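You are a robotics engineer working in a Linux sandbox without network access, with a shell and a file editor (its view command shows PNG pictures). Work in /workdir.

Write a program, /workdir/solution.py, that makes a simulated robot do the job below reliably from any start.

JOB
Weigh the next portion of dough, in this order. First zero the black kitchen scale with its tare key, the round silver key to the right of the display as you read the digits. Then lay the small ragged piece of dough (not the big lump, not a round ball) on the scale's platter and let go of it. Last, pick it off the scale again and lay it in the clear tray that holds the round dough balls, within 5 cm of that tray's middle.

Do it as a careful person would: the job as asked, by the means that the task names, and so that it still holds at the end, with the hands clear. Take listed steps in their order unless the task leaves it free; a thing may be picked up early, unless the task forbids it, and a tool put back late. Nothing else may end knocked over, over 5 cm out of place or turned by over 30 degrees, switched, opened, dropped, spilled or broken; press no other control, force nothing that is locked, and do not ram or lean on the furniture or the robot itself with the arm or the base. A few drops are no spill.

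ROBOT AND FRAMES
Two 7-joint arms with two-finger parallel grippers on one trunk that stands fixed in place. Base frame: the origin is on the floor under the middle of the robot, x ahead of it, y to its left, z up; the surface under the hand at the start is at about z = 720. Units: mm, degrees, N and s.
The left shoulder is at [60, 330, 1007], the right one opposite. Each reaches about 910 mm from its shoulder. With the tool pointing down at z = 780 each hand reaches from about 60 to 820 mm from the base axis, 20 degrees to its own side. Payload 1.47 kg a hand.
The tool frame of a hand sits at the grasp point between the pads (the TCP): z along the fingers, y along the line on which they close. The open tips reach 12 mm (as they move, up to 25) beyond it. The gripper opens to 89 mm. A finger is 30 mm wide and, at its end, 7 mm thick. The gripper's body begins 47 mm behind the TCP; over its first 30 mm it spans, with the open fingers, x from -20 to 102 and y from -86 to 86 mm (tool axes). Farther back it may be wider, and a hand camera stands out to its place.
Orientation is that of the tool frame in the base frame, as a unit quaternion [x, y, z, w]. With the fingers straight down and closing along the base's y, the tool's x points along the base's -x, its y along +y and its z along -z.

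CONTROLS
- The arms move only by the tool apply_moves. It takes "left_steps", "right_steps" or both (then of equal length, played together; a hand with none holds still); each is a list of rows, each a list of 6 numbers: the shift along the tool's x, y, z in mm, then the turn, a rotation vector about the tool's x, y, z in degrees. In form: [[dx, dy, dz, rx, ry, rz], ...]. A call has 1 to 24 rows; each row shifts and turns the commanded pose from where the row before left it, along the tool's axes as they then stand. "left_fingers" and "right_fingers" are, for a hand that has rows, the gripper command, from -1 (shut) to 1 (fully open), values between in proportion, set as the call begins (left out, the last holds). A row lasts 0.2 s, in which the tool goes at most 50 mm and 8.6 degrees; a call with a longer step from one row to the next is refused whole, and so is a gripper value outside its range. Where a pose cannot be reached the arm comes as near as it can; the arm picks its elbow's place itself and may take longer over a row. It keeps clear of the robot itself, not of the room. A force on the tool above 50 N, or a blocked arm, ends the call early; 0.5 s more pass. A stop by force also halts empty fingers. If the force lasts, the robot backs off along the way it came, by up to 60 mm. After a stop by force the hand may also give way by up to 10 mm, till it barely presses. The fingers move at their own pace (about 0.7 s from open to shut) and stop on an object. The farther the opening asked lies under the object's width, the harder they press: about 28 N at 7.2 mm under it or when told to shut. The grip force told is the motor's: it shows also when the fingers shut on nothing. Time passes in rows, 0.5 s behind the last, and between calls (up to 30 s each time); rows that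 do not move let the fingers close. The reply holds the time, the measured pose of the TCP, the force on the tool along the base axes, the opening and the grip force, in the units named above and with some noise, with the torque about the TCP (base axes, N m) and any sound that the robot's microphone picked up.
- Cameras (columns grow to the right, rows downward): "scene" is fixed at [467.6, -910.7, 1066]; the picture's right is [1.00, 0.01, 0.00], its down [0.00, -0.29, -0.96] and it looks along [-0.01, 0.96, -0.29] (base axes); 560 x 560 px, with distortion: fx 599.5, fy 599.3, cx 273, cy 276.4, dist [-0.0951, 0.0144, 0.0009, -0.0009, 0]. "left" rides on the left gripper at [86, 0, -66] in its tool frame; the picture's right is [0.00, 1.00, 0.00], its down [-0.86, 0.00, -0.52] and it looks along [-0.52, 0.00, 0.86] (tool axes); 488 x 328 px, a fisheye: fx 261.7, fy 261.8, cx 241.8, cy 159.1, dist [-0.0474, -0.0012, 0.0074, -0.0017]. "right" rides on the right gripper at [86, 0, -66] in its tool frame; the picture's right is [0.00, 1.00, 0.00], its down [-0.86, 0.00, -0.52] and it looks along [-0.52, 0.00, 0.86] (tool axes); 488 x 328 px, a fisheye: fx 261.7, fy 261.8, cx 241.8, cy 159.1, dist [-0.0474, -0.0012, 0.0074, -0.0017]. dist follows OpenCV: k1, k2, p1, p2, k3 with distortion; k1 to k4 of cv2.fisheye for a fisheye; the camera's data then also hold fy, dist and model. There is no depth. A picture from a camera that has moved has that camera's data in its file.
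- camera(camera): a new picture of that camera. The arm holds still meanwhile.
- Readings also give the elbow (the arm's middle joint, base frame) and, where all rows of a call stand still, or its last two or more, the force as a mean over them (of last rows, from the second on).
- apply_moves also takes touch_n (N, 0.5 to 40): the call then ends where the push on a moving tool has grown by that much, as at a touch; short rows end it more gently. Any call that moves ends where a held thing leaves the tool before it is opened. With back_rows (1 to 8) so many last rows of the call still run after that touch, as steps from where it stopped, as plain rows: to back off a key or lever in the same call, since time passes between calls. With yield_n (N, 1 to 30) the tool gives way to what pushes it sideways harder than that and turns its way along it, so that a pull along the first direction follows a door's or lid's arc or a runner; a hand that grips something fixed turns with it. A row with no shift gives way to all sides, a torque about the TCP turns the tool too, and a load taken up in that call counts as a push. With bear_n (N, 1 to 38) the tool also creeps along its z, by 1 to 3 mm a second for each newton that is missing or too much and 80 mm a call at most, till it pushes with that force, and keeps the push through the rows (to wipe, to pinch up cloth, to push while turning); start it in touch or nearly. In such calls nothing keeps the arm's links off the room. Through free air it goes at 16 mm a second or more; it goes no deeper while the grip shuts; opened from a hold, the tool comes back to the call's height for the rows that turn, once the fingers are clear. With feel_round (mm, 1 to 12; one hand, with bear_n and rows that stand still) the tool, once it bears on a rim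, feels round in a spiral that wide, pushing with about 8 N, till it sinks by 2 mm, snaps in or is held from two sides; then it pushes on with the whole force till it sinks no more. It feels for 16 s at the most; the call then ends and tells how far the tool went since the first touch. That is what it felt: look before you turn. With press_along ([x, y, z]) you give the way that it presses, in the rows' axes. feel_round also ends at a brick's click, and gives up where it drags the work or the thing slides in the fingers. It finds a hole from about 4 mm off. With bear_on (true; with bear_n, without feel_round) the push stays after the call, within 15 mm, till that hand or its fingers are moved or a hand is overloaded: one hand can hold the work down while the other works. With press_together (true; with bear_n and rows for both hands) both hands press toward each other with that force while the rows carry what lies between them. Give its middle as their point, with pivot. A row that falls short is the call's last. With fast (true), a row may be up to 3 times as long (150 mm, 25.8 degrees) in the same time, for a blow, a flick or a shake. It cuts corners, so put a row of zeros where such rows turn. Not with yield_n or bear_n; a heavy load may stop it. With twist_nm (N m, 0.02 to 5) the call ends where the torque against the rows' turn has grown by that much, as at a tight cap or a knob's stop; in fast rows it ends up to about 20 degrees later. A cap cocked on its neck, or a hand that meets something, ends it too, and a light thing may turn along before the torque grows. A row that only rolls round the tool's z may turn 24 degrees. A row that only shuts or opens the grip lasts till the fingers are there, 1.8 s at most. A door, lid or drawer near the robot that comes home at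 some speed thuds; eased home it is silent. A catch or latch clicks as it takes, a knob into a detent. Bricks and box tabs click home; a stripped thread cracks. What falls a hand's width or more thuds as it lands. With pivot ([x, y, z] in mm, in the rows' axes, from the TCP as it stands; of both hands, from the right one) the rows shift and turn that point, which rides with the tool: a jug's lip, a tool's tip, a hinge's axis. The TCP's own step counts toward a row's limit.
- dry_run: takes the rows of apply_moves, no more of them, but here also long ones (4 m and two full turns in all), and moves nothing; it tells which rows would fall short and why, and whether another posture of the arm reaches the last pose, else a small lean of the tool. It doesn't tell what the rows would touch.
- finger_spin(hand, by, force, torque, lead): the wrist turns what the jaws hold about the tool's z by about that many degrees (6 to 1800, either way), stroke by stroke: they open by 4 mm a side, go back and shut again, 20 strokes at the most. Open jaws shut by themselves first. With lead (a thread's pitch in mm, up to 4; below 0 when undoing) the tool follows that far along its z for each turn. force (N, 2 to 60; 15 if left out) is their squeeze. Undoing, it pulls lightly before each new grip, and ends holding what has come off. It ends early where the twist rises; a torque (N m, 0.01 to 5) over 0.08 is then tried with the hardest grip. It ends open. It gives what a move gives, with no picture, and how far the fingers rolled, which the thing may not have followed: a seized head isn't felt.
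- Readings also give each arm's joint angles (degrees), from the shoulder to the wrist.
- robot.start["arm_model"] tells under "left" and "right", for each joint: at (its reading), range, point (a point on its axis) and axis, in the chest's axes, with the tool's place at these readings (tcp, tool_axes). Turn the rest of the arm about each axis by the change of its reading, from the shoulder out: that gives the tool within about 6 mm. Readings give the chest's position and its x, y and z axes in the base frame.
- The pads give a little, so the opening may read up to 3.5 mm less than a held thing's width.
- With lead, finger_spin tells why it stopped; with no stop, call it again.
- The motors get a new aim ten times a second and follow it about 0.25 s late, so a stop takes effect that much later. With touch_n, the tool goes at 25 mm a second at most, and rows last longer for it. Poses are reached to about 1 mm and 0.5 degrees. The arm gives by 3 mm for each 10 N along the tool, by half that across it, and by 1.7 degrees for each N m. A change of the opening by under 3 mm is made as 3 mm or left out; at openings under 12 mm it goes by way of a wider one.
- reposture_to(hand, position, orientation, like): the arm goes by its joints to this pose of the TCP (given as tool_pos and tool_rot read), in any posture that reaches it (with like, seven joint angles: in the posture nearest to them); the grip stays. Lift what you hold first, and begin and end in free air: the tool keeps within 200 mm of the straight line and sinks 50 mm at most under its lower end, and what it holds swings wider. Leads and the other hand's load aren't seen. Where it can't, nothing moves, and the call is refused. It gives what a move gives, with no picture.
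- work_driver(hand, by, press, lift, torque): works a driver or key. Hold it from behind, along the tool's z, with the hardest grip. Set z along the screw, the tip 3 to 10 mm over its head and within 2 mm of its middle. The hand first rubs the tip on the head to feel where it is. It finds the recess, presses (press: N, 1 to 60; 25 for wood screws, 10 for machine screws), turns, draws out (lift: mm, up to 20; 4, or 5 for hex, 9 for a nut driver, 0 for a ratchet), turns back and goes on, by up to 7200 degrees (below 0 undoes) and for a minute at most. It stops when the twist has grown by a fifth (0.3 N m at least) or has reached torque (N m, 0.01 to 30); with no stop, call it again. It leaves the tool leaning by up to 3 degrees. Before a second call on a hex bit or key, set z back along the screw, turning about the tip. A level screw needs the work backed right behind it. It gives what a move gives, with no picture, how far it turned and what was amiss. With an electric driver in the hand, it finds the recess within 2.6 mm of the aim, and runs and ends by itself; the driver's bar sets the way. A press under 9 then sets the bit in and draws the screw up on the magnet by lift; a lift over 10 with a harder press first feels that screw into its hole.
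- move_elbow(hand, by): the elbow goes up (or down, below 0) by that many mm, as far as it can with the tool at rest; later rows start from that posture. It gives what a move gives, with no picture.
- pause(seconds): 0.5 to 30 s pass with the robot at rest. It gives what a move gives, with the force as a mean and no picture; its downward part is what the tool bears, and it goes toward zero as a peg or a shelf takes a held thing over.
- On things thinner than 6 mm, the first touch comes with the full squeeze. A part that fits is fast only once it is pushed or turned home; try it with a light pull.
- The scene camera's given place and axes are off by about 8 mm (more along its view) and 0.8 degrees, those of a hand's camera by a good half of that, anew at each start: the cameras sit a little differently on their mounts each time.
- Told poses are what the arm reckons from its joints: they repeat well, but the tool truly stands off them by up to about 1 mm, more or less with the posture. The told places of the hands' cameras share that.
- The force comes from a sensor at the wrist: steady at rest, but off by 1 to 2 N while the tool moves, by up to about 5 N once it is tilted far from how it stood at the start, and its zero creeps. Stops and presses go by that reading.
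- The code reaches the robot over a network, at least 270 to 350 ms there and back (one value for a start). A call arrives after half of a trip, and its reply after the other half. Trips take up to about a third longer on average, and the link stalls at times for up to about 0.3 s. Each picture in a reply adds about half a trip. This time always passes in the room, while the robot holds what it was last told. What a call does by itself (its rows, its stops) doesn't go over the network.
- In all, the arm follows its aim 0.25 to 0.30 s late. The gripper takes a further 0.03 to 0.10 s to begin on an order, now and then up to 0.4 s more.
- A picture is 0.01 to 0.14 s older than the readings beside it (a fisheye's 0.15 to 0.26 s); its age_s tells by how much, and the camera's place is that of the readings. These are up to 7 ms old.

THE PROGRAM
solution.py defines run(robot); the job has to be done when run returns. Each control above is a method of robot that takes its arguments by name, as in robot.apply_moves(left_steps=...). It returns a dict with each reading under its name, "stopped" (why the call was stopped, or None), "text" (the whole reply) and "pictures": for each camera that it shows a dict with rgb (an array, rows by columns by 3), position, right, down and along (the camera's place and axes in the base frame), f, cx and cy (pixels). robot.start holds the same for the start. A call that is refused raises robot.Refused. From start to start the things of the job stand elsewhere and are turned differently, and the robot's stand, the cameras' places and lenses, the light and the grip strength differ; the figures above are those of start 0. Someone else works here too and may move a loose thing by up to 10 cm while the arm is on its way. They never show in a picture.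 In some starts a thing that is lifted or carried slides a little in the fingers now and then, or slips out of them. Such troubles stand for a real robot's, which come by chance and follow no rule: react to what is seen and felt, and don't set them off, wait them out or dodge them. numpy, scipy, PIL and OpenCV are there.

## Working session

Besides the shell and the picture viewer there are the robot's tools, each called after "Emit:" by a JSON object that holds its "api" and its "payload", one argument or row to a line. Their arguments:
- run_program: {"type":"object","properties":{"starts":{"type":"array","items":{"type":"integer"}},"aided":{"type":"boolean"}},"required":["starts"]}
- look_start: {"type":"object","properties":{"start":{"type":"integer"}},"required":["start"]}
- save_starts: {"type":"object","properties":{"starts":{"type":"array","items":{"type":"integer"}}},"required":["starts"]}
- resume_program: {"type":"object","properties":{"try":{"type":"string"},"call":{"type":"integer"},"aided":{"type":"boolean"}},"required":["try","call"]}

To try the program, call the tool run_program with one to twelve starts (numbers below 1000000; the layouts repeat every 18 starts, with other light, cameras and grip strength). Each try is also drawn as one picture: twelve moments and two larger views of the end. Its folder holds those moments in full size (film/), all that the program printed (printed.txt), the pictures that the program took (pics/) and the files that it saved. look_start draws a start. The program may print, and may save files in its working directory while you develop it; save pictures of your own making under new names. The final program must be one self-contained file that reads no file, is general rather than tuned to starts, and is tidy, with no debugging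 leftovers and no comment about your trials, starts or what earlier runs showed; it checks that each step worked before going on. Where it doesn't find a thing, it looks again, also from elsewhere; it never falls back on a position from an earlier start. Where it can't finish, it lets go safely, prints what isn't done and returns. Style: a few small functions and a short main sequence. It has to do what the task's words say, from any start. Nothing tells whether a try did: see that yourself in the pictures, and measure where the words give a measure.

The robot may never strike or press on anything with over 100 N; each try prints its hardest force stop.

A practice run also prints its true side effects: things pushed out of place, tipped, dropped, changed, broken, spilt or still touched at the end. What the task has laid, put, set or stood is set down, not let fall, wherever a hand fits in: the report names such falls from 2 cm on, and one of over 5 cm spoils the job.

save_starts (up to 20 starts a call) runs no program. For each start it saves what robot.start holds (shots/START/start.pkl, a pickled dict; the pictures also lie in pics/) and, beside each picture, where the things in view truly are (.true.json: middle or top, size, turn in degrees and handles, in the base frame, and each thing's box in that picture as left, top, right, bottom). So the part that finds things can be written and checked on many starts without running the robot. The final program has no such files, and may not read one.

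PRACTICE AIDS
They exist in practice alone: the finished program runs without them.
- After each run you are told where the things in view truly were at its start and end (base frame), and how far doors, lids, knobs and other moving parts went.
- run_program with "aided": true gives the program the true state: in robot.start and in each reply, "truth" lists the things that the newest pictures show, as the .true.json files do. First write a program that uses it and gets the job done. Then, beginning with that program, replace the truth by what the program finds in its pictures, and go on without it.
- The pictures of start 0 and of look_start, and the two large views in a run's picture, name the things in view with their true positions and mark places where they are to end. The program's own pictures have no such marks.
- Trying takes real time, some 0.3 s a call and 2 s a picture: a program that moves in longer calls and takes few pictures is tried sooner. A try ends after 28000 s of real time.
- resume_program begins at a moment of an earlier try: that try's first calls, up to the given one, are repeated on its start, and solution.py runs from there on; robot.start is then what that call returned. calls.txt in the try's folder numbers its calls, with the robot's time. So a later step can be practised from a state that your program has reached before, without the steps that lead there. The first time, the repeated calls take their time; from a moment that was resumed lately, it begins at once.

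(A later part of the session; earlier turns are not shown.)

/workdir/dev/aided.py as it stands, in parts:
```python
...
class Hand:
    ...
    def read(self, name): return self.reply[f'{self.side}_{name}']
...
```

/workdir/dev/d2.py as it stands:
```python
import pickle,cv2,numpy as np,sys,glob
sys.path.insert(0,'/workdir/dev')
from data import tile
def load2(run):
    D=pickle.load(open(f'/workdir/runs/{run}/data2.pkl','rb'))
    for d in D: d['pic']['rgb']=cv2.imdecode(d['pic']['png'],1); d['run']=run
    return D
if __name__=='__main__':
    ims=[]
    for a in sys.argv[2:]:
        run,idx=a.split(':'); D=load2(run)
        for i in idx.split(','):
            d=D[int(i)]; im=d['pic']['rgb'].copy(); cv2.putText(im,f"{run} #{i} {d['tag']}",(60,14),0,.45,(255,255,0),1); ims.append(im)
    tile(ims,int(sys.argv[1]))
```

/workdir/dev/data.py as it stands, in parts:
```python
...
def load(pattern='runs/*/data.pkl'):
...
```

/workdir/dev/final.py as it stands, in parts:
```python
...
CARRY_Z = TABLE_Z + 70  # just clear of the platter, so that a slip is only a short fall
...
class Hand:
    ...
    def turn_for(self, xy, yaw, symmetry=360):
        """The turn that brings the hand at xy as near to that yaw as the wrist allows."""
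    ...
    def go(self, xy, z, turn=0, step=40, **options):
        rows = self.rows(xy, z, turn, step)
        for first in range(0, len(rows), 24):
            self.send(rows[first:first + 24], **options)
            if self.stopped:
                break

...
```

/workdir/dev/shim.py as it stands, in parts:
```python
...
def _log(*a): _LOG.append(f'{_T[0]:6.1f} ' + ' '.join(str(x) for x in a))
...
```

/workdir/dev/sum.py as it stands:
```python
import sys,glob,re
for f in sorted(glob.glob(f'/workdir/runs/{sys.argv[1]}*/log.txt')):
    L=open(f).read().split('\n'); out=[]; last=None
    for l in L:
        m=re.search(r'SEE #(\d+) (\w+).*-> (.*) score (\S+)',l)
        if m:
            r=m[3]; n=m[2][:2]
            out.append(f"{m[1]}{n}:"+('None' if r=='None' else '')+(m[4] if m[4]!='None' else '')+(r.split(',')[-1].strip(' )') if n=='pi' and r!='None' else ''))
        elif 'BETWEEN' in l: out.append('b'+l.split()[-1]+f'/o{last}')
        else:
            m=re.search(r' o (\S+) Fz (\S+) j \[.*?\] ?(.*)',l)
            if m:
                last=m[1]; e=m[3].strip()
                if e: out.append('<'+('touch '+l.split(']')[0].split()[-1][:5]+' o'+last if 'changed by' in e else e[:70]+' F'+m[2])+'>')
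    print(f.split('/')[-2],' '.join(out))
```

Emit:
{"api": "run_program", "payload": {
  "starts": [23,13,110,111,112,115,116,119]
}}

```text
start 23: the program ran to its end; ended at 111 s after 62 calls; force stops 0; side effects: none; picture: runs/017_start23/film.png
truly, at the start (base frame, mm): tare key middle [427.0, 103.0, 741.0], slid to -0.0 (shut 0.0, open 2.0); torn dough piece middle [499.0, 322.0, 727.0]; scale platter top [530.0, 150.0, 748.0], turned -90.0 degrees; free part of the ball tray top [739.0, -235.0, 723.0], turned 78.0 degrees; power key middle [427.0, 197.0, 741.0], slid to -0.0 (shut 0.0, open 2.0); kitchen scale middle [500.0, 150.0, 734.0], turned -90.0 degrees; dough lump middle [796.0, 405.0, 746.0]; dough tray middle [803.0, 374.0, 728.0], turned 88.0 degrees
truly, at the end (base frame, mm): tare key middle [428.0, 103.0, 741.0], slid to -0.0 (shut 0.0, open 2.0); torn dough piece middle [775.0, -242.0, 732.0]; scale platter top [531.0, 150.0, 748.0], turned -90.0 degrees; free part of the ball tray top [739.0, -235.0, 723.0], turned 78.0 degrees; ball tray middle [773.0, -243.0, 728.0], turned 78.0 degrees; power key middle [428.0, 197.0, 741.0], slid to -0.0 (shut 0.0, open 2.0); dough ball middle [899.0, -238.0, 735.0]; dough ball middle [894.0, -267.0, 735.0]; dough ball middle [905.0, -209.0, 735.0]; dough ball middle [888.0, -297.0, 735.0]; dough ball middle [909.0, -179.0, 735.0]; dough ball middle [883.0, -326.0, 735.0]; dough ball middle [913.0, -149.0, 735.0]; dough ball middle [876.0, -355.0, 735.0]; dough ball middle [930.0, -245.0, 734.0]; dough ball middle [924.0, -275.0, 735.0]
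truly, parts that move: tare key slides from 0 (shut) to 2 (open) mm: -0 at the start, -0 to 1.5 on the way, -0 at the end; power key slides from 0 (shut) to 2 (open) mm: -0 at the start, -0 to -0 on the way, -0 at the end
Done: the scale was tared, and the piece was weighed and lies in the tray.

start 13: the program ran to its end; ended at 110 s after 64 calls; force stops 0; side effects: none; picture: runs/017_start13/film.png
truly, at the start (base frame, mm): tare key middle [377.0, 53.0, 741.0], slid to -0.0 (shut 0.0, open 2.0); torn dough piece middle [449.0, 272.0, 727.0]; scale platter top [480.0, 100.0, 748.0], turned -90.0 degrees; free part of the ball tray top [652.0, -257.0, 723.0], turned 106.0 degrees; kitchen scale middle [450.0, 100.0, 734.0], turned -90.0 degrees; power key middle [377.0, 147.0, 741.0], slid to -0.0 (shut 0.0, open 2.0); ball tray middle [686.0, -248.0, 728.0], turned 106.0 degrees; dough ball middle [767.0, -100.0, 735.0]; dough ball middle [777.0, -129.0, 735.0]; dough ball middle [787.0, -157.0, 735.0]; dough ball middle [796.0, -185.0, 735.0]; dough ball middle [801.0, -92.0, 735.0]; dough ball middle [810.0, -120.0, 735.0]; dough ball middle [805.0, -213.0, 735.0]; dough ball middle [819.0, -149.0, 734.0]; dough lump middle [746.0, 355.0, 746.0]
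truly, at the end (base frame, mm): tare key middle [378.0, 53.0, 741.0], slid to -0.0 (shut 0.0, open 2.0); torn dough piece middle [689.0, -244.0, 731.0]; scale platter top [481.0, 100.0, 748.0], turned -90.0 degrees; free part of the ball tray top [652.0, -257.0, 723.0], turned 106.0 degrees; ball tray middle [686.0, -248.0, 728.0], turned 106.0 degrees; dough ball middle [777.0, -129.0, 735.0]; dough ball middle [767.0, -100.0, 735.0]; dough ball middle [787.0, -157.0, 735.0]; dough ball middle [796.0, -185.0, 735.0]; dough ball middle [805.0, -213.0, 735.0]; dough ball middle [813.0, -242.0, 735.0]; dough ball middle [810.0, -120.0, 735.0]; dough ball middle [819.0, -149.0, 734.0]; dough ball middle [801.0, -92.0, 735.0]; dough ball middle [826.0, -178.0, 734.0]; dough ball middle [822.0, -271.0, 735.0]
truly, parts that move: tare key slides from 0 (shut) to 2 (open) mm: -0 at the start, -0 to 1.5 on the way, -0 at the end; power key slides from 0 (shut) to 2 (open) mm: -0 at the start, -0 to -0 on the way, -0 at the end
Done: the scale was tared, and the piece was weighed and lies in the tray.

start 110: the program ran to its end; ended at 109 s after 62 calls; force stops 0; side effects: none; picture: runs/017_start110/film.png
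truly, at the start (base frame, mm): tare key middle [377.0, 53.0, 741.0], slid to -0.0 (shut 0.0, open 2.0); torn dough piece middle [449.0, 272.0, 727.0]; scale platter top [481.0, 100.0, 748.0], turned -90.0 degrees; free part of the ball tray top [747.0, -41.0, 723.0], turned -3.0 degrees; dough ball middle [620.0, -194.0, 735.0]; dough ball middle [617.0, -224.0, 735.0]; dough ball middle [650.0, -196.0, 735.0]; dough ball middle [648.0, -226.0, 735.0]; dough ball middle [680.0, -197.0, 735.0]; dough ball middle [677.0, -228.0, 735.0]; power key middle [377.0, 147.0, 741.0], slid to -0.0 (shut 0.0, open 2.0); dough ball middle [710.0, -198.0, 735.0]; dough ball middle [707.0, -229.0, 735.0]; kitchen scale middle [451.0, 100.0, 734.0], turned -90.0 degrees; dough ball middle [740.0, -199.0, 735.0]; dough ball middle [737.0, -230.0, 735.0]
truly, at the end (base frame, mm): tare key middle [377.0, 53.0, 741.0], slid to -0.0 (shut 0.0, open 2.0); torn dough piece middle [751.0, -66.0, 732.0]; scale platter top [481.0, 100.0, 748.0], turned -90.0 degrees; free part of the ball tray top [747.0, -41.0, 723.0], turned -3.0 degrees; dough ball middle [620.0, -194.0, 735.0]; dough ball middle [650.0, -196.0, 735.0]; dough ball middle [680.0, -197.0, 735.0]; ball tray middle [745.0, -76.0, 728.0], turned -3.0 degrees; dough ball middle [617.0, -224.0, 735.0]; dough ball middle [710.0, -198.0, 735.0]; dough ball middle [648.0, -226.0, 735.0]; dough ball middle [677.0, -228.0, 735.0]; dough ball middle [740.0, -199.0, 735.0]; dough ball middle [707.0, -229.0, 735.0]; dough ball middle [769.0, -200.0, 735.0]; dough ball middle [737.0, -230.0, 735.0]
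truly, parts that move: tare key slides from 0 (shut) to 2 (open) mm: -0 at the start, -0 to 1.5 on the way, -0 at the end; power key slides from 0 (shut) to 2 (open) mm: -0 at the start, -0 to -0 on the way, -0 at the end
Done: the scale was tared, and the piece was weighed and lies in the tray.

start 111: the program ran to its end; ended at 109 s after 62 calls; force stops 0; side effects: none; picture: runs/017_start111/film.png
truly, at the start (base frame, mm): tare key middle [377.0, 53.0, 741.0], slid to -0.0 (shut 0.0, open 2.0); torn dough piece middle [449.0, 272.0, 727.0]; scale platter top [480.0, 100.0, 748.0], turned -90.0 degrees; free part of the ball tray top [641.0, -256.0, 723.0], turned 75.0 degrees; power key middle [377.0, 147.0, 741.0], slid to -0.0 (shut 0.0, open 2.0); ball tray middle [675.0, -265.0, 728.0], turned 75.0 degrees; kitchen scale middle [450.0, 100.0, 734.0], turned -90.0 degrees; dough ball middle [795.0, -295.0, 735.0]; dough ball middle [788.0, -325.0, 735.0]; dough ball middle [801.0, -267.0, 735.0]; dough ball middle [780.0, -353.0, 735.0]; dough ball middle [808.0, -237.0, 735.0]; dough ball middle [772.0, -383.0, 735.0]; dough ball middle [814.0, -208.0, 735.0]; dough ball middle [765.0, -411.0, 735.0]; dough ball middle [824.0, -305.0, 735.0]
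truly, at the end (base frame, mm): tare key middle [378.0, 53.0, 741.0], slid to -0.0 (shut 0.0, open 2.0); torn dough piece middle [676.0, -261.0, 732.0]; scale platter top [481.0, 100.0, 748.0], turned -90.0 degrees; free part of the ball tray top [641.0, -256.0, 723.0], turned 75.0 degrees; ball tray middle [675.0, -265.0, 728.0], turned 75.0 degrees; dough ball middle [801.0, -267.0, 735.0]; dough ball middle [795.0, -295.0, 735.0]; dough ball middle [808.0, -237.0, 735.0]; dough ball middle [814.0, -208.0, 735.0]; dough ball middle [788.0, -325.0, 735.0]; dough ball middle [820.0, -178.0, 735.0]; dough ball middle [780.0, -353.0, 735.0]; power key middle [378.0, 147.0, 741.0], slid to -0.0 (shut 0.0, open 2.0); dough ball middle [772.0, -383.0, 735.0]; dough ball middle [831.0, -275.0, 734.0]; dough ball middle [824.0, -305.0, 735.0]
truly, parts that move: tare key slides from 0 (shut) to 2 (open) mm: -0 at the start, -0 to 1.5 on the way, -0 at the end; power key slides from 0 (shut) to 2 (open) mm: -0 at the start, -0 to -0 on the way, -0 at the end
Done: the scale was tared, and the piece was weighed and lies in the tray.

start 112: the program ran to its end; ended at 109 s after 62 calls; force stops 0; side effects: none; picture: runs/017_start112/film.png
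truly, at the start (base frame, mm): tare key middle [377.0, 53.0, 741.0], slid to -0.0 (shut 0.0, open 2.0); torn dough piece middle [449.0, 272.0, 727.0]; scale platter top [480.0, 100.0, 748.0], turned -90.0 degrees; free part of the ball tray top [697.0, -312.0, 723.0], turned 128.0 degrees; power key middle [377.0, 147.0, 741.0], slid to -0.0 (shut 0.0, open 2.0); kitchen scale middle [450.0, 100.0, 734.0], turned -90.0 degrees; ball tray middle [725.0, -291.0, 728.0], turned 128.0 degrees; dough ball middle [745.0, -123.0, 735.0]; dough ball middle [764.0, -146.0, 735.0]; dough ball middle [784.0, -168.0, 735.0]; dough ball middle [804.0, -192.0, 735.0]; dough ball middle [773.0, -103.0, 735.0]; dough ball middle [792.0, -126.0, 735.0]; dough ball middle [822.0, -215.0, 735.0]; dough ball middle [811.0, -150.0, 734.0]; dough ball middle [829.0, -173.0, 734.0]
truly, at the end (base frame, mm): tare key middle [378.0, 53.0, 741.0], slid to -0.0 (shut 0.0, open 2.0); torn dough piece middle [724.0, -293.0, 733.0]; scale platter top [481.0, 100.0, 748.0], turned -90.0 degrees; free part of the ball tray top [697.0, -312.0, 723.0], turned 128.0 degrees; ball tray middle [725.0, -291.0, 728.0], turned 128.0 degrees; dough ball middle [745.0, -123.0, 735.0]; dough ball middle [764.0, -146.0, 735.0]; dough ball middle [784.0, -168.0, 735.0]; dough ball middle [804.0, -192.0, 735.0]; dough ball middle [773.0, -103.0, 735.0]; dough ball middle [792.0, -126.0, 735.0]; dough ball middle [822.0, -215.0, 735.0]; dough ball middle [811.0, -150.0, 734.0]; dough ball middle [829.0, -173.0, 734.0]; dough ball middle [841.0, -238.0, 735.0]; dough ball middle [848.0, -197.0, 735.0]
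truly, parts that move: tare key slides from 0 (shut) to 2 (open) mm: -0 at the start, -0 to 1.5 on the way, -0 at the end; power key slides from 0 (shut) to 2 (open) mm: -0 at the start, -0 to -0 on the way, -0 at the end
Done: the scale was tared, and the piece was weighed and lies in the tray.

start 115: the program ran to its end; ended at 113 s after 64 calls; force stops 0; side effects: none; picture: runs/017_start115/film.png
truly, at the start (base frame, mm): tare key middle [377.0, 53.0, 741.0], slid to -0.0 (shut 0.0, open 2.0); torn dough piece middle [449.0, 272.0, 727.0]; scale platter top [480.0, 100.0, 748.0], turned -90.0 degrees; free part of the ball tray top [638.0, -216.0, 723.0], turned 73.0 degrees; power key middle [377.0, 147.0, 741.0], slid to -0.0 (shut 0.0, open 2.0); kitchen scale middle [450.0, 100.0, 734.0], turned -90.0 degrees; ball tray middle [671.0, -227.0, 728.0], turned 73.0 degrees; dough lump middle [746.0, 355.0, 746.0]; dough tray middle [753.0, 324.0, 728.0], turned 88.0 degrees
truly, at the end (base frame, mm): tare key middle [378.0, 52.0, 741.0], slid to -0.0 (shut 0.0, open 2.0); torn dough piece middle [672.0, -225.0, 731.0]; scale platter top [481.0, 100.0, 748.0], turned -90.0 degrees; free part of the ball tray top [638.0, -216.0, 723.0], turned 73.0 degrees; ball tray middle [671.0, -227.0, 728.0], turned 73.0 degrees; dough ball middle [789.0, -262.0, 735.0]; dough ball middle [797.0, -234.0, 735.0]; dough ball middle [781.0, -291.0, 735.0]; dough ball middle [805.0, -204.0, 735.0]; dough ball middle [773.0, -319.0, 735.0]; dough ball middle [812.0, -175.0, 735.0]; dough ball middle [764.0, -348.0, 735.0]; dough ball middle [819.0, -146.0, 735.0]; power key middle [377.0, 146.0, 741.0], slid to -0.0 (shut 0.0, open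 2.0); dough ball middle [755.0, -377.0, 735.0]; dough ball middle [819.0, -272.0, 735.0]
truly, parts that move: tare key slides from 0 (shut) to 2 (open) mm: -0 at the start, -0 to 1.5 on the way, -0 at the end; power key slides from 0 (shut) to 2 (open) mm: -0 at the start, -0 to -0 on the way, -0 at the end
Done: the scale was tared, and the piece was weighed and lies in the tray.

start 116: the program ran to its end; ended at 107 s after 62 calls; force stops 0; side effects: none; picture: runs/017_start116/film.png
truly, at the start (base frame, mm): tare key middle [377.0, 53.0, 741.0], slid to -0.0 (shut 0.0, open 2.0); torn dough piece middle [449.0, 272.0, 727.0]; scale platter top [480.0, 100.0, 748.0], turned -90.0 degrees; free part of the ball tray top [640.0, -302.0, 723.0], turned -153.0 degrees; power key middle [377.0, 147.0, 741.0], slid to -0.0 (shut 0.0, open 2.0); dough ball middle [449.0, -187.0, 735.0]; dough ball middle [476.0, -173.0, 735.0]; dough ball middle [502.0, -159.0, 734.0]; kitchen scale middle [450.0, 100.0, 734.0], turned -90.0 degrees; dough ball middle [490.0, -204.0, 735.0]; dough ball middle [463.0, -219.0, 735.0]; dough ball middle [529.0, -146.0, 734.0]; dough ball middle [516.0, -189.0, 735.0]; dough ball middle [542.0, -175.0, 735.0]; dough ball middle [555.0, -132.0, 735.0]; dough ball middle [568.0, -161.0, 735.0]
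truly, at the end (base frame, mm): tare key middle [377.0, 53.0, 741.0], slid to -0.0 (shut 0.0, open 2.0); torn dough piece middle [620.0, -270.0, 733.0]; scale platter top [481.0, 100.0, 748.0], turned -90.0 degrees; free part of the ball tray top [640.0, -302.0, 723.0], turned -153.0 degrees; dough ball middle [490.0, -204.0, 735.0]; dough ball middle [516.0, -189.0, 735.0]; dough ball middle [463.0, -219.0, 735.0]; dough ball middle [476.0, -173.0, 735.0]; dough ball middle [502.0, -159.0, 734.0]; dough ball middle [542.0, -175.0, 735.0]; dough ball middle [449.0, -187.0, 735.0]; dough ball middle [529.0, -146.0, 734.0]; dough ball middle [568.0, -161.0, 735.0]; dough ball middle [555.0, -132.0, 735.0]; dough ball middle [595.0, -147.0, 735.0]; dough ball middle [582.0, -118.0, 735.0]
truly, parts that move: tare key slides from 0 (shut) to 2 (open) mm: -0 at the start, -0 to 1.5 on the way, -0 at the end; power key slides from 0 (shut) to 2 (open) mm: -0 at the start, -0 to -0 on the way, -0 at the end
Done: the scale was tared, and the piece was weighed and lies in the tray.

start 119: the program ran to its end; ended at 112 s after 62 calls; force stops 0; side effects: none; picture: runs/017_start119/film.png
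truly, at the start (base frame, mm): tare key middle [377.0, 103.0, 741.0], slid to -0.0 (shut 0.0, open 2.0); torn dough piece middle [449.0, 322.0, 727.0]; scale platter top [480.0, 150.0, 748.0], turned -90.0 degrees; free part of the ball tray top [736.0, -263.0, 723.0], turned -174.0 degrees; power key middle [377.0, 197.0, 741.0], slid to -0.0 (shut 0.0, open 2.0); kitchen scale middle [450.0, 150.0, 734.0], turned -90.0 degrees; dough ball middle [601.0, -122.0, 735.0]; dough ball middle [600.0, -87.0, 735.0]; dough ball middle [632.0, -118.0, 735.0]; dough ball middle [629.0, -83.0, 735.0]; dough ball middle [661.0, -113.0, 735.0]; dough ball middle [660.0, -80.0, 734.0]; dough ball middle [691.0, -109.0, 735.0]; dough ball middle [689.0, -78.0, 734.0]; dough ball middle [720.0, -105.0, 735.0]; dough ball middle [718.0, -74.0, 735.0]
truly, at the end (base frame, mm): tare key middle [378.0, 103.0, 741.0], slid to -0.0 (shut 0.0, open 2.0); torn dough piece middle [736.0, -232.0, 733.0]; scale platter top [482.0, 150.0, 748.0], turned -90.0 degrees; free part of the ball tray top [736.0, -263.0, 723.0], turned -174.0 degrees; dough ball middle [601.0, -122.0, 735.0]; dough ball middle [632.0, -118.0, 735.0]; dough ball middle [661.0, -113.0, 735.0]; dough ball middle [600.0, -87.0, 735.0]; dough ball middle [629.0, -83.0, 735.0]; dough ball middle [691.0, -109.0, 735.0]; dough ball middle [660.0, -80.0, 734.0]; dough ball middle [689.0, -78.0, 734.0]; dough ball middle [720.0, -105.0, 735.0]; ball tray middle [733.0, -228.0, 728.0], turned -174.0 degrees; dough ball middle [718.0, -74.0, 735.0]; dough ball middle [750.0, -101.0, 735.0]
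truly, parts that move: tare key slides from 0 (shut) to 2 (open) mm: -0 at the start, -0 to 1.5 on the way, -0 at the end; power key slides from 0 (shut) to 2 (open) mm: -0 at the start, -0 to -0 on the way, -0 at the end
Done: the scale was tared, and the piece was weighed and lies in the tray.
```

```bash
cd /workdir; python3 dev/sum.py 017; python3 dev/d2.py 3 017_start110:0,1,2,5,12,16
```

```text
017_start110 0ta:0.98 1ta:0.875 2ta:0.696 <click F7.3> 3pi:36.3 4pi:34.7 5pl:1.046 6pl:0.982 7pi:29.7 b0.32/o61.7 b0.6/o19.1 b0.63/o19.1 10pl:0.66 <touch 773.2 o19.1> 11pi:32.1 12pl:0.977 13pi:31.7 14tr:0.177 15tr:0.239 16pi:24.4 b0.32/o56.1 b0.54/o13.9 b0.49/o13.9 19tr:None <touch 750.3 o13.9> 20pi:24.9 21tr:0.245
017_start111 0ta:1.023 1ta:0.841 2ta:0.673 <click F7.2> 3pi:36.3 4pi:35.7 5pl:1.057 6pl:0.983 7pi:30.1 b0.33/o61.9 b0.57/o19.4 b0.62/o19.4 10pl:0.652 <touch 772.9 o19.4> 11pi:31.2 12pl:0.985 13pi:33.5 14tr:0.154 15tr:0.24 16pi:25.4 b0.32/o56.6 b0.61/o17.1 b0.55/o17.1 19tr:None0.139 <touch 750.2 o17.1> 20pi:27.0 21tr:0.239
017_start112 0ta:0.781 1ta:0.742 2ta:0.618 <click F6.9> 3pi:36.4 4pi:35.8 5pl:0.881 6pi:28.2 b0.24/o60.8 b0.5/o19.5 b0.49/o19.5 9pl:0.462 <touch 773. o19.5> 10pi:28.5 11pl:0.827 12pi:29.6 13tr:None0.128 14tr:0.196 15tr:0.217 16pi:23.5 b0.28/o56.0 b0.54/o13.6 b0.48/o13.1 19tr:None0.117 <touch 749.9 o13.1> 20pi:20.6 21tr:0.22
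017_start115 0ta:0.93 1ta:0.854 2ta:0.701 <click F4.9> 3pi:34.9 4pi:35.5 5pl:1.014 6pl:0.955 7pi:29.5 b0.28/o61.6 b0.54/o19.2 b0.55/o19.2 10pl:0.463 <touch 772.3 o19.2> 11pi:29.1 12pl:0.961 13pi:31.8 14tr:None0.139 15tr:0.224 16tr:0.234 17pi:26.2 b0.31/o58.1 b0.62/o18.1 b0.61/o18.1 20tr:None0.141 <touch 748.8 o18.1> 21pi:24.9 22tr:0.231
017_start116 0ta:0.9 1ta:0.786 2ta:0.646 <click F6.6> 3pi:35.2 4pi:36.0 5pl:0.962 6pl:0.922 7pi:28.2 b0.28/o60.1 b0.52/o17.6 b0.48/o17.6 10pl:0.451 <touch 773.4 o17.6> 11pi:28.8 12pl:0.922 13pi:28.6 14tr:0.167 15tr:0.231 16pi:22.2 b0.3/o53.9 b0.53/o12.3 b0.51/o12.3 19tr:None <touch 750.6 o12.3> 20pi:22.2 21tr:0.231
017_start119 0ta:1.017 1ta:0.804 2ta:0.677 <click F9.6> 3pi:35.3 4pi:34.6 5pl:1.011 6pi:29.2 b0.31/o60.9 b0.58/o18.3 b0.56/o18.3 9pl:0.625 <touch 772.9 o18.3> 10pi:29.9 11pl:0.987 12pi:32.0 13tr:None0.135 14tr:0.194 15tr:0.233 16pi:24.7 b0.29/o56.8 b0.57/o14.5 b0.53/o14.5 19tr:None <touch 749.5 o14.5> 20pi:23.2 21tr:0.228
017_start13 0ta:0.98 1ta:0.828 2ta:0.57 <click F9.5> 3pi:36.9 4pi:36.0 5pl:1.016 6pl:0.926 7pi:30.6 b0.35/o62.8 b0.63/o19.6 b0.66/o19.6 10pl:0.573 <touch 773. o19.6> 11pi:30.0 12pl:0.927 13pi:34.1 14tr:None0.138 15tr:0.187 16tr:0.203 17pi:26.6 b0.33/o58.8 b0.65/o18.5 b0.59/o18.5 20tr:None0.116 <touch 749.5 o18.5> 21pi:28.2 22tr:0.205
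017_start23 0ta:0.811 1ta:0.756 2ta:0.705 <click F9.4> 3pi:36.8 4pi:35.3 5pl:0.724 6pi:29.3 b0.32/o60.7 b0.6/o18.5 b0.61/o18.5 9pl:0.577 <touch 773.1 o18.5> 10pi:30.5 11pl:0.896 12pi:32.6 13tr:None 14tr:0.163 15tr:0.192 16pi:25.0 b0.33/o56.9 b0.68/o14.9 b0.62/o14.9 19tr:None0.118 <touch 750.8 o14.9> 20pi:23.2 21tr:0.199
```

View /tmp/m.png

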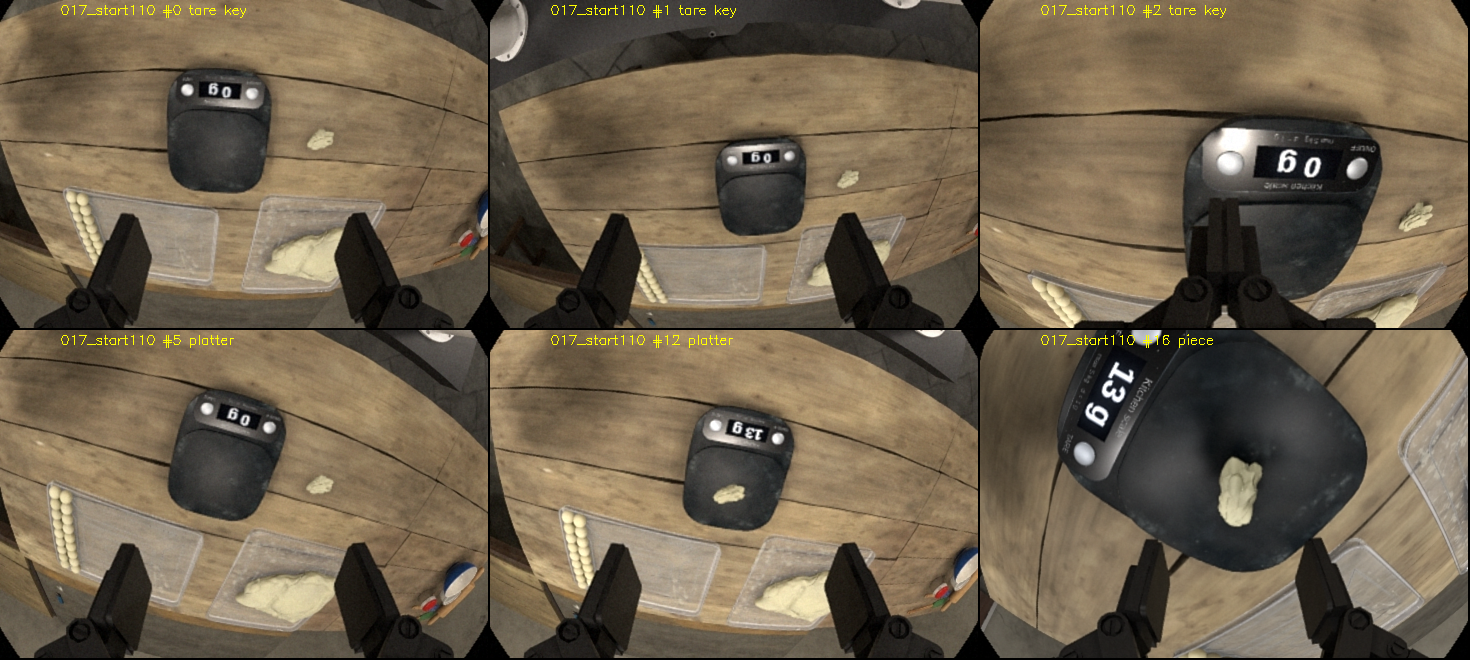

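```bash
cd /workdir; cat > dev/mkdrop.py <<'E'
import pickle,sys
plans=eval(sys.argv[1])
keyed={tuple(pickle.load(open(f'/workdir/shots/{s}/start.pkl','rb'))['left_tool_pos']):p for s,p in plans.items()}
open('/workdir/solution.py','w').write(open('/workdir/dev/final.py').read()+open('/workdir/dev/shim.py').read()+f'''

_PLANS={keyed!r}
_carry=carry; _PLAN=[]
def carry(hand,name,goal):
    if _PLAN and _PLAN[0][0]==name:
        xy=np.array(_PLAN.pop(0)[1:],float); hand.go(xy,CARRY_Z,hand.turn_for(xy,hand.yaw),step=20); _log('TEST DROP',xy); return False
    return _carry(hand,name,goal)
_run2=run
def run(robot):
    _PLAN[:]=min(_PLANS.items(),key=lambda kv:np.linalg.norm(np.array(kv[0])-robot.start['left_tool_pos']))[1]; _run2(robot)
''')
E
python3 dev/mkdrop.py "{1:[('platter',462,200)],2:[('platter',466,176)],3:[('tray',520,22)],4:[('tray',648,-168)],12:[('tray',604,-155)],7:[('tray',550,-20),('tray',630,-160)]}"; python3 -c "import solution"
```

```text
(no output)
```

Emit:
{"api": "run_program", "payload": {
  "starts": [1,2,3,4,12,7]
}}

```text
start 1: the program ran to its end; ended at 139 s after 80 calls; force stops 0; side effects: none; picture: runs/018_start1/film.png
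truly, at the start (base frame, mm): tare key middle [377.0, 53.0, 741.0], slid to -0.0 (shut 0.0, open 2.0); torn dough piece middle [449.0, 272.0, 727.0]; scale platter top [480.0, 100.0, 748.0], turned -90.0 degrees; free part of the ball tray top [758.0, -199.0, 723.0], turned 8.0 degrees; ball tray middle [762.0, -234.0, 728.0], turned 8.0 degrees; power key middle [377.0, 147.0, 741.0], slid to -0.0 (shut 0.0, open 2.0); dough ball middle [661.0, -372.0, 735.0]; dough ball middle [690.0, -369.0, 735.0]; kitchen scale middle [450.0, 100.0, 734.0], turned -90.0 degrees; dough ball middle [720.0, -365.0, 735.0]; dough ball middle [749.0, -361.0, 735.0]; dough ball middle [663.0, -403.0, 735.0]; dough ball middle [779.0, -356.0, 735.0]; dough ball middle [693.0, -399.0, 735.0]; dough ball middle [723.0, -395.0, 735.0]; dough ball middle [808.0, -351.0, 735.0]
truly, at the end (base frame, mm): tare key middle [378.0, 53.0, 741.0], slid to -0.0 (shut 0.0, open 2.0); torn dough piece middle [758.0, -234.0, 732.0]; scale platter top [481.0, 100.0, 748.0], turned -90.0 degrees; free part of the ball tray top [758.0, -199.0, 723.0], turned 8.0 degrees; ball tray middle [762.0, -234.0, 728.0], turned 8.0 degrees; dough ball middle [661.0, -372.0, 735.0]; dough ball middle [690.0, -369.0, 735.0]; dough ball middle [720.0, -365.0, 735.0]; dough ball middle [749.0, -361.0, 735.0]; dough ball middle [663.0, -403.0, 735.0]; dough ball middle [693.0, -399.0, 735.0]; dough ball middle [779.0, -356.0, 735.0]; dough ball middle [723.0, -395.0, 735.0]; dough ball middle [752.0, -391.0, 735.0]; dough ball middle [808.0, -351.0, 735.0]; dough ball middle [782.0, -387.0, 735.0]
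truly, parts that move: tare key slides from 0 (shut) to 2 (open) mm: -0 at the start, -0 to 1.5 on the way, -0 at the end; power key slides from 0 (shut) to 2 (open) mm: -0 at the start, -0 to -0 on the way, -0 at the end
Done: the scale was tared, and the piece was weighed and lies in the tray.

start 2: the program ran to its end; ended at 136 s after 78 calls; force stops 0; side effects: none; picture: runs/018_start2/film.png
truly, at the start (base frame, mm): tare key middle [377.0, 53.0, 741.0], slid to -0.0 (shut 0.0, open 2.0); torn dough piece middle [449.0, 272.0, 727.0]; scale platter top [480.0, 100.0, 748.0], turned -90.0 degrees; free part of the ball tray top [747.0, -41.0, 723.0], turned -3.0 degrees; dough ball middle [620.0, -194.0, 735.0]; dough ball middle [650.0, -195.0, 735.0]; dough ball middle [617.0, -224.0, 735.0]; dough ball middle [648.0, -226.0, 735.0]; kitchen scale middle [450.0, 100.0, 734.0], turned -90.0 degrees; dough ball middle [680.0, -197.0, 735.0]; dough ball middle [677.0, -228.0, 735.0]; dough ball middle [710.0, -198.0, 735.0]; ball tray middle [745.0, -76.0, 728.0], turned -3.0 degrees; dough ball middle [707.0, -229.0, 735.0]; dough ball middle [740.0, -199.0, 735.0]; power key middle [377.0, 147.0, 741.0], slid to -0.0 (shut 0.0, open 2.0)
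truly, at the end (base frame, mm): tare key middle [377.0, 53.0, 741.0], slid to -0.0 (shut 0.0, open 2.0); torn dough piece middle [745.0, -79.0, 733.0]; scale platter top [481.0, 100.0, 748.0], turned -90.0 degrees; free part of the ball tray top [747.0, -41.0, 723.0], turned -3.0 degrees; dough ball middle [620.0, -194.0, 735.0]; dough ball middle [650.0, -195.0, 735.0]; dough ball middle [680.0, -197.0, 735.0]; dough ball middle [617.0, -224.0, 735.0]; ball tray middle [745.0, -76.0, 728.0], turned -3.0 degrees; dough ball middle [648.0, -226.0, 735.0]; dough ball middle [710.0, -198.0, 735.0]; dough ball middle [677.0, -228.0, 735.0]; dough ball middle [740.0, -199.0, 735.0]; dough ball middle [707.0, -229.0, 735.0]; dough ball middle [737.0, -230.0, 735.0]; dough ball middle [769.0, -200.0, 735.0]
truly, parts that move: tare key slides from 0 (shut) to 2 (open) mm: -0 at the start, -0 to 1.5 on the way, -0 at the end; power key slides from 0 (shut) to 2 (open) mm: -0 at the start, -0 to -0 on the way, -0 at the end
Done: the scale was tared, and the piece was weighed and lies in the tray.

start 3: the program ran to its end; ended at 146 s after 78 calls; force stops 0; side effects: none; picture: runs/018_start3/film.png
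truly, at the start (base frame, mm): tare key middle [377.0, 53.0, 741.0], slid to -0.0 (shut 0.0, open 2.0); torn dough piece middle [449.0, 272.0, 727.0]; scale platter top [480.0, 100.0, 748.0], turned -90.0 degrees; free part of the ball tray top [641.0, -256.0, 723.0], turned 75.0 degrees; ball tray middle [675.0, -265.0, 728.0], turned 75.0 degrees; power key middle [377.0, 147.0, 741.0], slid to -0.0 (shut 0.0, open 2.0); kitchen scale middle [450.0, 100.0, 734.0], turned -90.0 degrees; dough ball middle [795.0, -295.0, 735.0]; dough ball middle [801.0, -267.0, 735.0]; dough ball middle [788.0, -325.0, 735.0]; dough ball middle [808.0, -237.0, 735.0]; dough ball middle [780.0, -353.0, 735.0]; dough ball middle [814.0, -208.0, 735.0]; dough ball middle [772.0, -383.0, 735.0]; dough ball middle [820.0, -178.0, 735.0]; dough ball middle [824.0, -305.0, 735.0]
truly, at the end (base frame, mm): tare key middle [377.0, 53.0, 741.0], slid to -0.0 (shut 0.0, open 2.0); torn dough piece middle [665.0, -246.0, 733.0]; scale platter top [481.0, 100.0, 748.0], turned -90.0 degrees; free part of the ball tray top [641.0, -256.0, 723.0], turned 75.0 degrees; ball tray middle [675.0, -265.0, 728.0], turned 75.0 degrees; dough ball middle [801.0, -267.0, 735.0]; dough ball middle [795.0, -295.0, 735.0]; dough ball middle [808.0, -237.0, 735.0]; dough ball middle [814.0, -208.0, 735.0]; dough ball middle [788.0, -325.0, 735.0]; dough ball middle [780.0, -353.0, 735.0]; dough ball middle [820.0, -178.0, 735.0]; power key middle [377.0, 147.0, 741.0], slid to -0.0 (shut 0.0, open 2.0); dough ball middle [772.0, -383.0, 735.0]; dough ball middle [831.0, -275.0, 734.0]; dough ball middle [824.0, -305.0, 735.0]
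truly, parts that move: tare key slides from 0 (shut) to 2 (open) mm: -0 at the start, -0 to 1.5 on the way, -0 at the end; power key slides from 0 (shut) to 2 (open) mm: -0 at the start, -0 to -0 on the way, -0 at the end
Done: the scale was tared, and the piece was weighed and lies in the tray.

start 4: the program ran to its end; ended at 140 s after 78 calls; force stops 0; side effects: none; picture: runs/018_start4/film.png
truly, at the start (base frame, mm): tare key middle [377.0, 53.0, 741.0], slid to -0.0 (shut 0.0, open 2.0); torn dough piece middle [449.0, 272.0, 727.0]; scale platter top [480.0, 100.0, 748.0], turned -90.0 degrees; free part of the ball tray top [697.0, -312.0, 723.0], turned 128.0 degrees; power key middle [377.0, 147.0, 741.0], slid to -0.0 (shut 0.0, open 2.0); kitchen scale middle [450.0, 100.0, 734.0], turned -90.0 degrees; dough lump middle [746.0, 355.0, 746.0]; dough tray middle [753.0, 324.0, 728.0], turned 88.0 degrees; dough ball middle [745.0, -123.0, 735.0]; dough ball middle [764.0, -146.0, 735.0]; ball tray middle [725.0, -291.0, 728.0], turned 128.0 degrees; dough ball middle [773.0, -103.0, 735.0]; dough ball middle [784.0, -168.0, 735.0]; dough ball middle [792.0, -126.0, 735.0]
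truly, at the end (base frame, mm): tare key middle [378.0, 53.0, 741.0], slid to -0.0 (shut 0.0, open 2.0); torn dough piece middle [717.0, -281.0, 734.0]; scale platter top [481.0, 100.0, 748.0], turned -90.0 degrees; free part of the ball tray top [697.0, -312.0, 723.0], turned 128.0 degrees; ball tray middle [725.0, -291.0, 728.0], turned 128.0 degrees; dough ball middle [745.0, -123.0, 735.0]; dough ball middle [764.0, -146.0, 735.0]; dough ball middle [784.0, -168.0, 735.0]; dough ball middle [804.0, -192.0, 735.0]; dough ball middle [773.0, -103.0, 735.0]; dough ball middle [792.0, -126.0, 735.0]; dough ball middle [822.0, -215.0, 735.0]; dough ball middle [811.0, -150.0, 734.0]; dough ball middle [829.0, -173.0, 734.0]; dough ball middle [841.0, -238.0, 735.0]; dough ball middle [848.0, -197.0, 735.0]
truly, parts that move: tare key slides from 0 (shut) to 2 (open) mm: -0 at the start, -0 to 1.5 on the way, -0 at the end; power key slides from 0 (shut) to 2 (open) mm: -0 at the start, -0 to -0 on the way, -0 at the end
Done: the scale was tared, and the piece was weighed and lies in the tray.

start 12: the program ran to its end; ended at 150 s after 82 calls; force stops 0; side effects: none; picture: runs/018_start12/film.png
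truly, at the start (base frame, mm): tare key middle [377.0, 53.0, 741.0], slid to -0.0 (shut 0.0, open 2.0); torn dough piece middle [449.0, 272.0, 727.0]; scale platter top [481.0, 100.0, 748.0], turned -90.0 degrees; free part of the ball tray top [670.0, -334.0, 723.0], turned 174.0 degrees; power key middle [377.0, 147.0, 741.0], slid to -0.0 (shut 0.0, open 2.0); kitchen scale middle [451.0, 100.0, 734.0], turned -90.0 degrees; dough ball middle [570.0, -135.0, 735.0]; dough ball middle [565.0, -170.0, 735.0]; dough ball middle [600.0, -137.0, 735.0]; dough ball middle [596.0, -171.0, 735.0]; dough ball middle [631.0, -140.0, 734.0]; dough ball middle [626.0, -172.0, 735.0]; dough ball middle [660.0, -143.0, 734.0]; dough ball middle [656.0, -174.0, 735.0]; dough ball middle [690.0, -145.0, 735.0]; dough ball middle [685.0, -176.0, 735.0]
truly, at the end (base frame, mm): tare key middle [378.0, 52.0, 741.0], slid to -0.0 (shut 0.0, open 2.0); torn dough piece middle [607.0, -157.0, 751.0]; scale platter top [481.0, 100.0, 748.0], turned -90.0 degrees; free part of the ball tray top [670.0, -334.0, 723.0], turned 174.0 degrees; dough ball middle [565.0, -170.0, 735.0]; dough ball middle [596.0, -172.0, 735.0]; ball tray middle [674.0, -299.0, 728.0], turned 174.0 degrees; dough ball middle [625.0, -172.0, 735.0]; dough ball middle [570.0, -135.0, 735.0]; dough ball middle [600.0, -137.0, 735.0]; dough ball middle [656.0, -174.0, 735.0]; dough ball middle [631.0, -140.0, 734.0]; power key middle [377.0, 146.0, 741.0], slid to -0.0 (shut 0.0, open 2.0); dough ball middle [685.0, -176.0, 735.0]; dough ball middle [660.0, -143.0, 734.0]; dough ball middle [715.0, -178.0, 735.0]
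truly, parts that move: tare key slides from 0 (shut) to 2 (open) mm: -0 at the start, -0 to 1.5 on the way, -0 at the end; power key slides from 0 (shut) to 2 (open) mm: -0 at the start, -0 to -0 on the way, -0 at the end
Not done: lay the piece in the tray (the piece was not found).

start 7: the program ran to its end; ended at 210 s after 126 calls; force stops 0; side effects: none; picture: runs/018_start7/film.png
truly, at the start (base frame, mm): tare key middle [377.0, 53.0, 741.0], slid to -0.0 (shut 0.0, open 2.0); torn dough piece middle [449.0, 272.0, 727.0]; scale platter top [480.0, 100.0, 748.0], turned -90.0 degrees; free part of the ball tray top [638.0, -216.0, 723.0], turned 73.0 degrees; ball tray middle [671.0, -227.0, 728.0], turned 73.0 degrees; power key middle [377.0, 147.0, 741.0], slid to -0.0 (shut 0.0, open 2.0); kitchen scale middle [450.0, 100.0, 734.0], turned -90.0 degrees; dough ball middle [789.0, -262.0, 735.0]; dough ball middle [797.0, -234.0, 735.0]; dough ball middle [781.0, -291.0, 735.0]; dough ball middle [805.0, -204.0, 735.0]; dough ball middle [773.0, -319.0, 735.0]; dough ball middle [812.0, -175.0, 735.0]; dough ball middle [764.0, -348.0, 735.0]; dough ball middle [819.0, -146.0, 735.0]; dough lump middle [746.0, 355.0, 746.0]
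truly, at the end (base frame, mm): tare key middle [378.0, 53.0, 741.0], slid to -0.0 (shut 0.0, open 2.0); torn dough piece middle [668.0, -232.0, 732.0]; scale platter top [481.0, 100.0, 748.0], turned -90.0 degrees; free part of the ball tray top [638.0, -216.0, 723.0], turned 73.0 degrees; ball tray middle [671.0, -227.0, 728.0], turned 73.0 degrees; dough ball middle [789.0, -262.0, 735.0]; dough ball middle [797.0, -234.0, 735.0]; dough ball middle [781.0, -291.0, 735.0]; dough ball middle [805.0, -204.0, 735.0]; dough ball middle [773.0, -319.0, 735.0]; dough ball middle [812.0, -175.0, 735.0]; power key middle [378.0, 147.0, 741.0], slid to -0.0 (shut 0.0, open 2.0); dough ball middle [764.0, -348.0, 735.0]; dough ball middle [819.0, -146.0, 735.0]; kitchen scale middle [451.0, 100.0, 734.0], turned -90.0 degrees; dough ball middle [755.0, -377.0, 735.0]
truly, parts that move: tare key slides from 0 (shut) to 2 (open) mm: -0 at the start, -0 to 1.5 on the way, -0 at the end; power key slides from 0 (shut) to 2 (open) mm: -0 at the start, -0 to -0 on the way, -0 at the end
Done: the scale was tared, and the piece was weighed and lies in the tray.
```

```bash
cd /workdir; python3 dev/sum.py 018 | sed 's/0ta.*<click//' ; grep -A200 "TEST DROP" runs/018_start7/log.txt | grep -E "SEE.*piece|TEST|stopped|BETW| 7[4-7][0-9]\.[0-9 ]*\]" | cut -c1-120
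```

```text
018_start1  F9.2> 3pi:35.7 4pi:34.8 5pl:0.995 6pl:0.932 7pi:30.1 b0.31/o61.6 b0.59/o22.0 10pi:35.0 11pl:0.92 12pi:31.4 <touch 741. o62.8> b0.35/o62.8 b0.68/o22.8 b0.7/o22.8 15pl:0.638 <touch 773.1 o22.8> 16pi:36.3 17pl:0.936 18pi:37.5 19tr:None 20tr:0.189 21tr:0.234 22pi:28.6 b0.38/o60.8 b0.72/o20.0 b0.68/o20.0 25tr:None <touch 748.4 o20.0> 26pi:28.7 27tr:0.235
018_start12  F9.6> 3pi:35.4 4pi:35.9 5pl:1.015 6pl:0.94 7pi:29.5 b0.32/o62.0 b0.6/o21.2 b0.6/o20.8 10pl:0.631 <touch 772.8 o21.2> 11pi:31.0 12pl:0.936 13pi:33.1 14tr:0.154 15tr:0.213 16pi:27.6 b0.34/o60.0 b0.69/o19.5 19pi:None 20pi:None 21pi:20.0 22pi:None 23pi:None 24pi:None 25pi:19.6 26pi:None 27pi:None 28pi:None
018_start2  F9.1> 3pi:36.4 4pi:36.1 5pl:1.027 6pl:0.975 7pi:30.1 b0.31/o62.0 b0.57/o19.1 10pi:30.2 11pl:0.941 12pi:45.0 <touch 764. o76.9> b0.29/o76.9 b0.23/o37.0 b0.37/o37.0 15pl:0.703 <touch 774.9 o37.3> 16pi:33.9 17pl:0.977 18pi:34.6 19tr:0.178 20tr:0.206 21pi:24.0 b0.29/o56.1 b0.55/o13.9 b0.44/o13.9 24tr:None0.132 <touch 749.5 o13.9> 25pi:24.3 26tr:0.203
018_start3  F6.9> 3pi:36.1 4pi:36.1 5pl:1.034 6pi:29.9 b0.3/o62.0 b0.55/o19.6 b0.56/o19.2 9pl:0.661 <touch 772.6 o19.6> 10pi:29.5 11pl:0.96 12pi:31.3 13tr:0.165 14tr:0.216 15pi:22.5 b0.27/o54.0 b0.53/o14.4 18pi:44.2 19tr:0.218 20pi:26.8 <touch 741.5 o58.8> b0.34/o58.8 b0.71/o18.8 b0.68/o18.8 23tr:None0.129 <touch 748.4 o19.2> 24pi:25.6 25tr:0.219
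018_start4  F7.2> 3pi:36.1 4pi:36.1 5pl:1.027 6pi:30.6 b0.34/o62.7 b0.66/o21.6 b0.66/o21.6 9pl:0.644 <touch 772.7 o21.6> 10pi:32.2 11pl:0.969 12pi:33.1 13tr:None 14tr:0.195 15tr:0.224 16pi:27.3 b0.33/o58.8 b0.64/o16.3 19pi:27.9 20tr:0.223 21pi:28.8 <touch 757.1 o59.7> b0.13/o59.7 b0.15/o20.4 b0.16/o20.4 24tr:0.146 <touch 748.2 o20.4> 25pi:24.5 26tr:0.224
018_start7  F7.6> 3pi:34.6 4pi:36.0 5pl:0.932 6pl:0.899 7pi:28.4 b0.26/o60.0 b0.51/o20.0 b0.5/o20.0 10pl:0.461 <touch 773.1 o20.0> 11pi:30.7 12pl:0.887 13pi:33.1 14tr:None0.141 15tr:0.231 16tr:0.236 17pi:25.1 b0.31/o56.8 b0.63/o14.8 20pi:42.1 21tr:0.235 22pi:33.9 <touch 739.4 o65.5> b0.32/o65.5 b0.01/o25.5 25pi:35.0 26tr:0.236 27pi:30.0 <touch 740.7 o61.5> b0.31/o61.5 b0.0/o21.5 30pi:31.0 31tr:0.239 32pi:23.1 <touch 741.9 o54.8> b0.3/o54.8 b0.56/o14.8 35pi:28.9 36tr:0.239 37pi:23.8 <touch 744.6 o56.0> b0.29/o56.0 b0.54/o14.0 b0.48/o13.5 40tr:0.145 <touch 748.7 o14.0> 41pi:24.4 42tr:0.24
  97.0 TEST DROP [550. -20.]
 102.6   SEE #20 piece near [550. -20.] -> (array([554., -25.]), 720.0, 100, 42.1) score None
 109.6   SEE #22 piece near [554. -25.] -> (array([557., -20.]), 720.0, 95, 33.9) score None
 111.5 r [557.1 -19.4 775.5] yaw -85 o 65.5 Fz -0.2 j [22, 37, 11, 99, -10, 45, -57]  
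 115.2 r [557.2 -19.4 739.4] yaw -85 o 65.5 Fz 0.5 j [23, 41, 10, 99, -11, 41, -56]  stopped in row 14 (right hand): the
 116.3 r [556.5 -19.9 746.5] yaw -85 o 65.5 Fz -0.3 j [23, 40, 11, 100, -10, 42, -56]  
 116.3   BETWEEN #23 0.32
 118.2 r [556.9 -19.5 746.4] yaw -85 o 25.5 Fz -0.2 j [23, 40, 11, 99, -10, 42, -56]  
 120.1   BETWEEN #24 0.01
 126.9   SEE #25 piece near [557. -20.] -> (array([554., -24.]), 720.0, 95, 35.0) score None
 133.3   SEE #27 piece near [554. -24.] -> (array([559., -19.]), 720.0, 90, 30.0) score None
 135.6 r [558.2 -19.8 775.2] yaw -90 o 61.5 Fz -0.1 j [22, 37, 11, 99, -8, 45, -53]  
 139.2 r [559.9 -19.1 740.7] yaw -90 o 61.5 Fz 0.6 j [23, 41, 10, 99, -10, 41, -52]  stopped in row 14 (right hand): the
 140.4 r [559.9 -19.4 746.4] yaw -90 o 61.5 Fz -0.3 j [23, 40, 10, 99, -10, 42, -52]  
 140.4   BETWEEN #28 0.31
 142.4 r [560.1 -19.3 746.4] yaw -90 o 21.5 Fz -0.1 j [23, 40, 10, 99, -10, 42, -52]  
 144.2   BETWEEN #29 0.0
 151.4   SEE #30 piece near [560. -19.] -> (array([543.,  -1.]), 720.0, 120, 31.0) score None
 157.9   SEE #32 piece near [543.  -1.] -> (array([546.,   6.]), 720.0, 120, 23.1) score None
 159.9 r [545.6   5.4 775.2] yaw -60 o 54.8 Fz -0.4 j [22, 38, 15, 98, -12, 46, -78]  
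 163.6 r [547.5   6.5 741.9] yaw -60 o 54.8 Fz 0.3 j [23, 42, 14, 97, -14, 43, -77]  stopped in row 14 (right hand): the
 164.7 r [547.    6.3 746.1] yaw -60 o 54.8 Fz -0.3 j [22, 41, 14, 98, -13, 42, -77]  
 164.7   BETWEEN #33 0.3
 166.8 r [547.4   6.2 746.3] yaw -60 o 15.2 Fz 0.1 j [22, 41, 14, 98, -13, 43, -77]  
 168.7   BETWEEN #34 0.56
 172.1 TEST DROP [ 630. -160.]
 177.3   SEE #35 piece near [ 630. -160.] -> (array([ 616., -164.]), 723.0, 115, 28.9) score None
 182.9   SEE #37 piece near [ 616. -164.] -> (array([ 621., -161.]), 723.0, 115, 23.8) score None
 184.9 r [ 621.1 -161.7  777.6] yaw -65 o 56.0 Fz 0.1 j [5, 37, 14, 99, -12, 45, -91]  
 188.5 r [ 621.1 -160.5  744.6] yaw -65 o 56.0 Fz 0.3 j [5, 40, 13, 99, -13, 42, -90]  stopped in row 14 (right hand): t
 189.6 r [ 620.6 -160.7  748.9] yaw -65 o 56.0 Fz 0.1 j [5, 40, 13, 99, -13, 42, -90]  
 189.6   BETWEEN #38 0.29
 191.9 r [ 620.9 -160.7  749.4] yaw -65 o 14.0 Fz 0.4 j [5, 40, 13, 100, -12, 42, -91]  
 193.8   BETWEEN #39 0.54
 196.0   BETWEEN #40 0.48
 201.5 r [ 665.5 -224.8  748.7] yaw -65 o 14.0 Fz 1.2 j [0, 45, 12, 91, -12, 46, -98]  stopped in row 16 (right hand): t
 202.9 r [ 665.2 -224.9  748.3] yaw -65 o 44.0 Fz -0.1 j [0, 45, 12, 91, -12, 46, -98]  
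 207.3   SEE #41 piece near [ 665. -225.] -> (array([ 660., -229.]), 723.0, 115, 24.4) score None
```

```bash
cd /workdir; grep "SEE #\(19\|2[0-9]\)" runs/018_start12/log.txt | cut -c1-100; python3 dev/d2.py 3 018_start12:19,21,25 018_start7:22,23,27
```

```text
 101.4   SEE #19 piece near [ 604. -154.] -> None score None
 107.2   SEE #20 piece near [490 140] -> None score None
 113.6   SEE #21 piece near [ 620 -240] -> (array([ 857., -403.]), 720.0, 90, 20.0) score None
 117.0   SEE #22 piece near [ 857. -403.] -> None score None
 122.7   SEE #23 piece near [420 330] -> None score None
 128.0   SEE #24 piece near [ 420 -120] -> None score None
 131.5   SEE #25 piece near [ 750 -100] -> (array([ 999., -443.]), 720.0, 170, 19.6) score None
 139.3   SEE #26 piece near [400  60] -> None score None
 143.0   SEE #27 piece near [700 300] -> None score None
 149.3   SEE #28 piece near [ 560 -450] -> None score None
```

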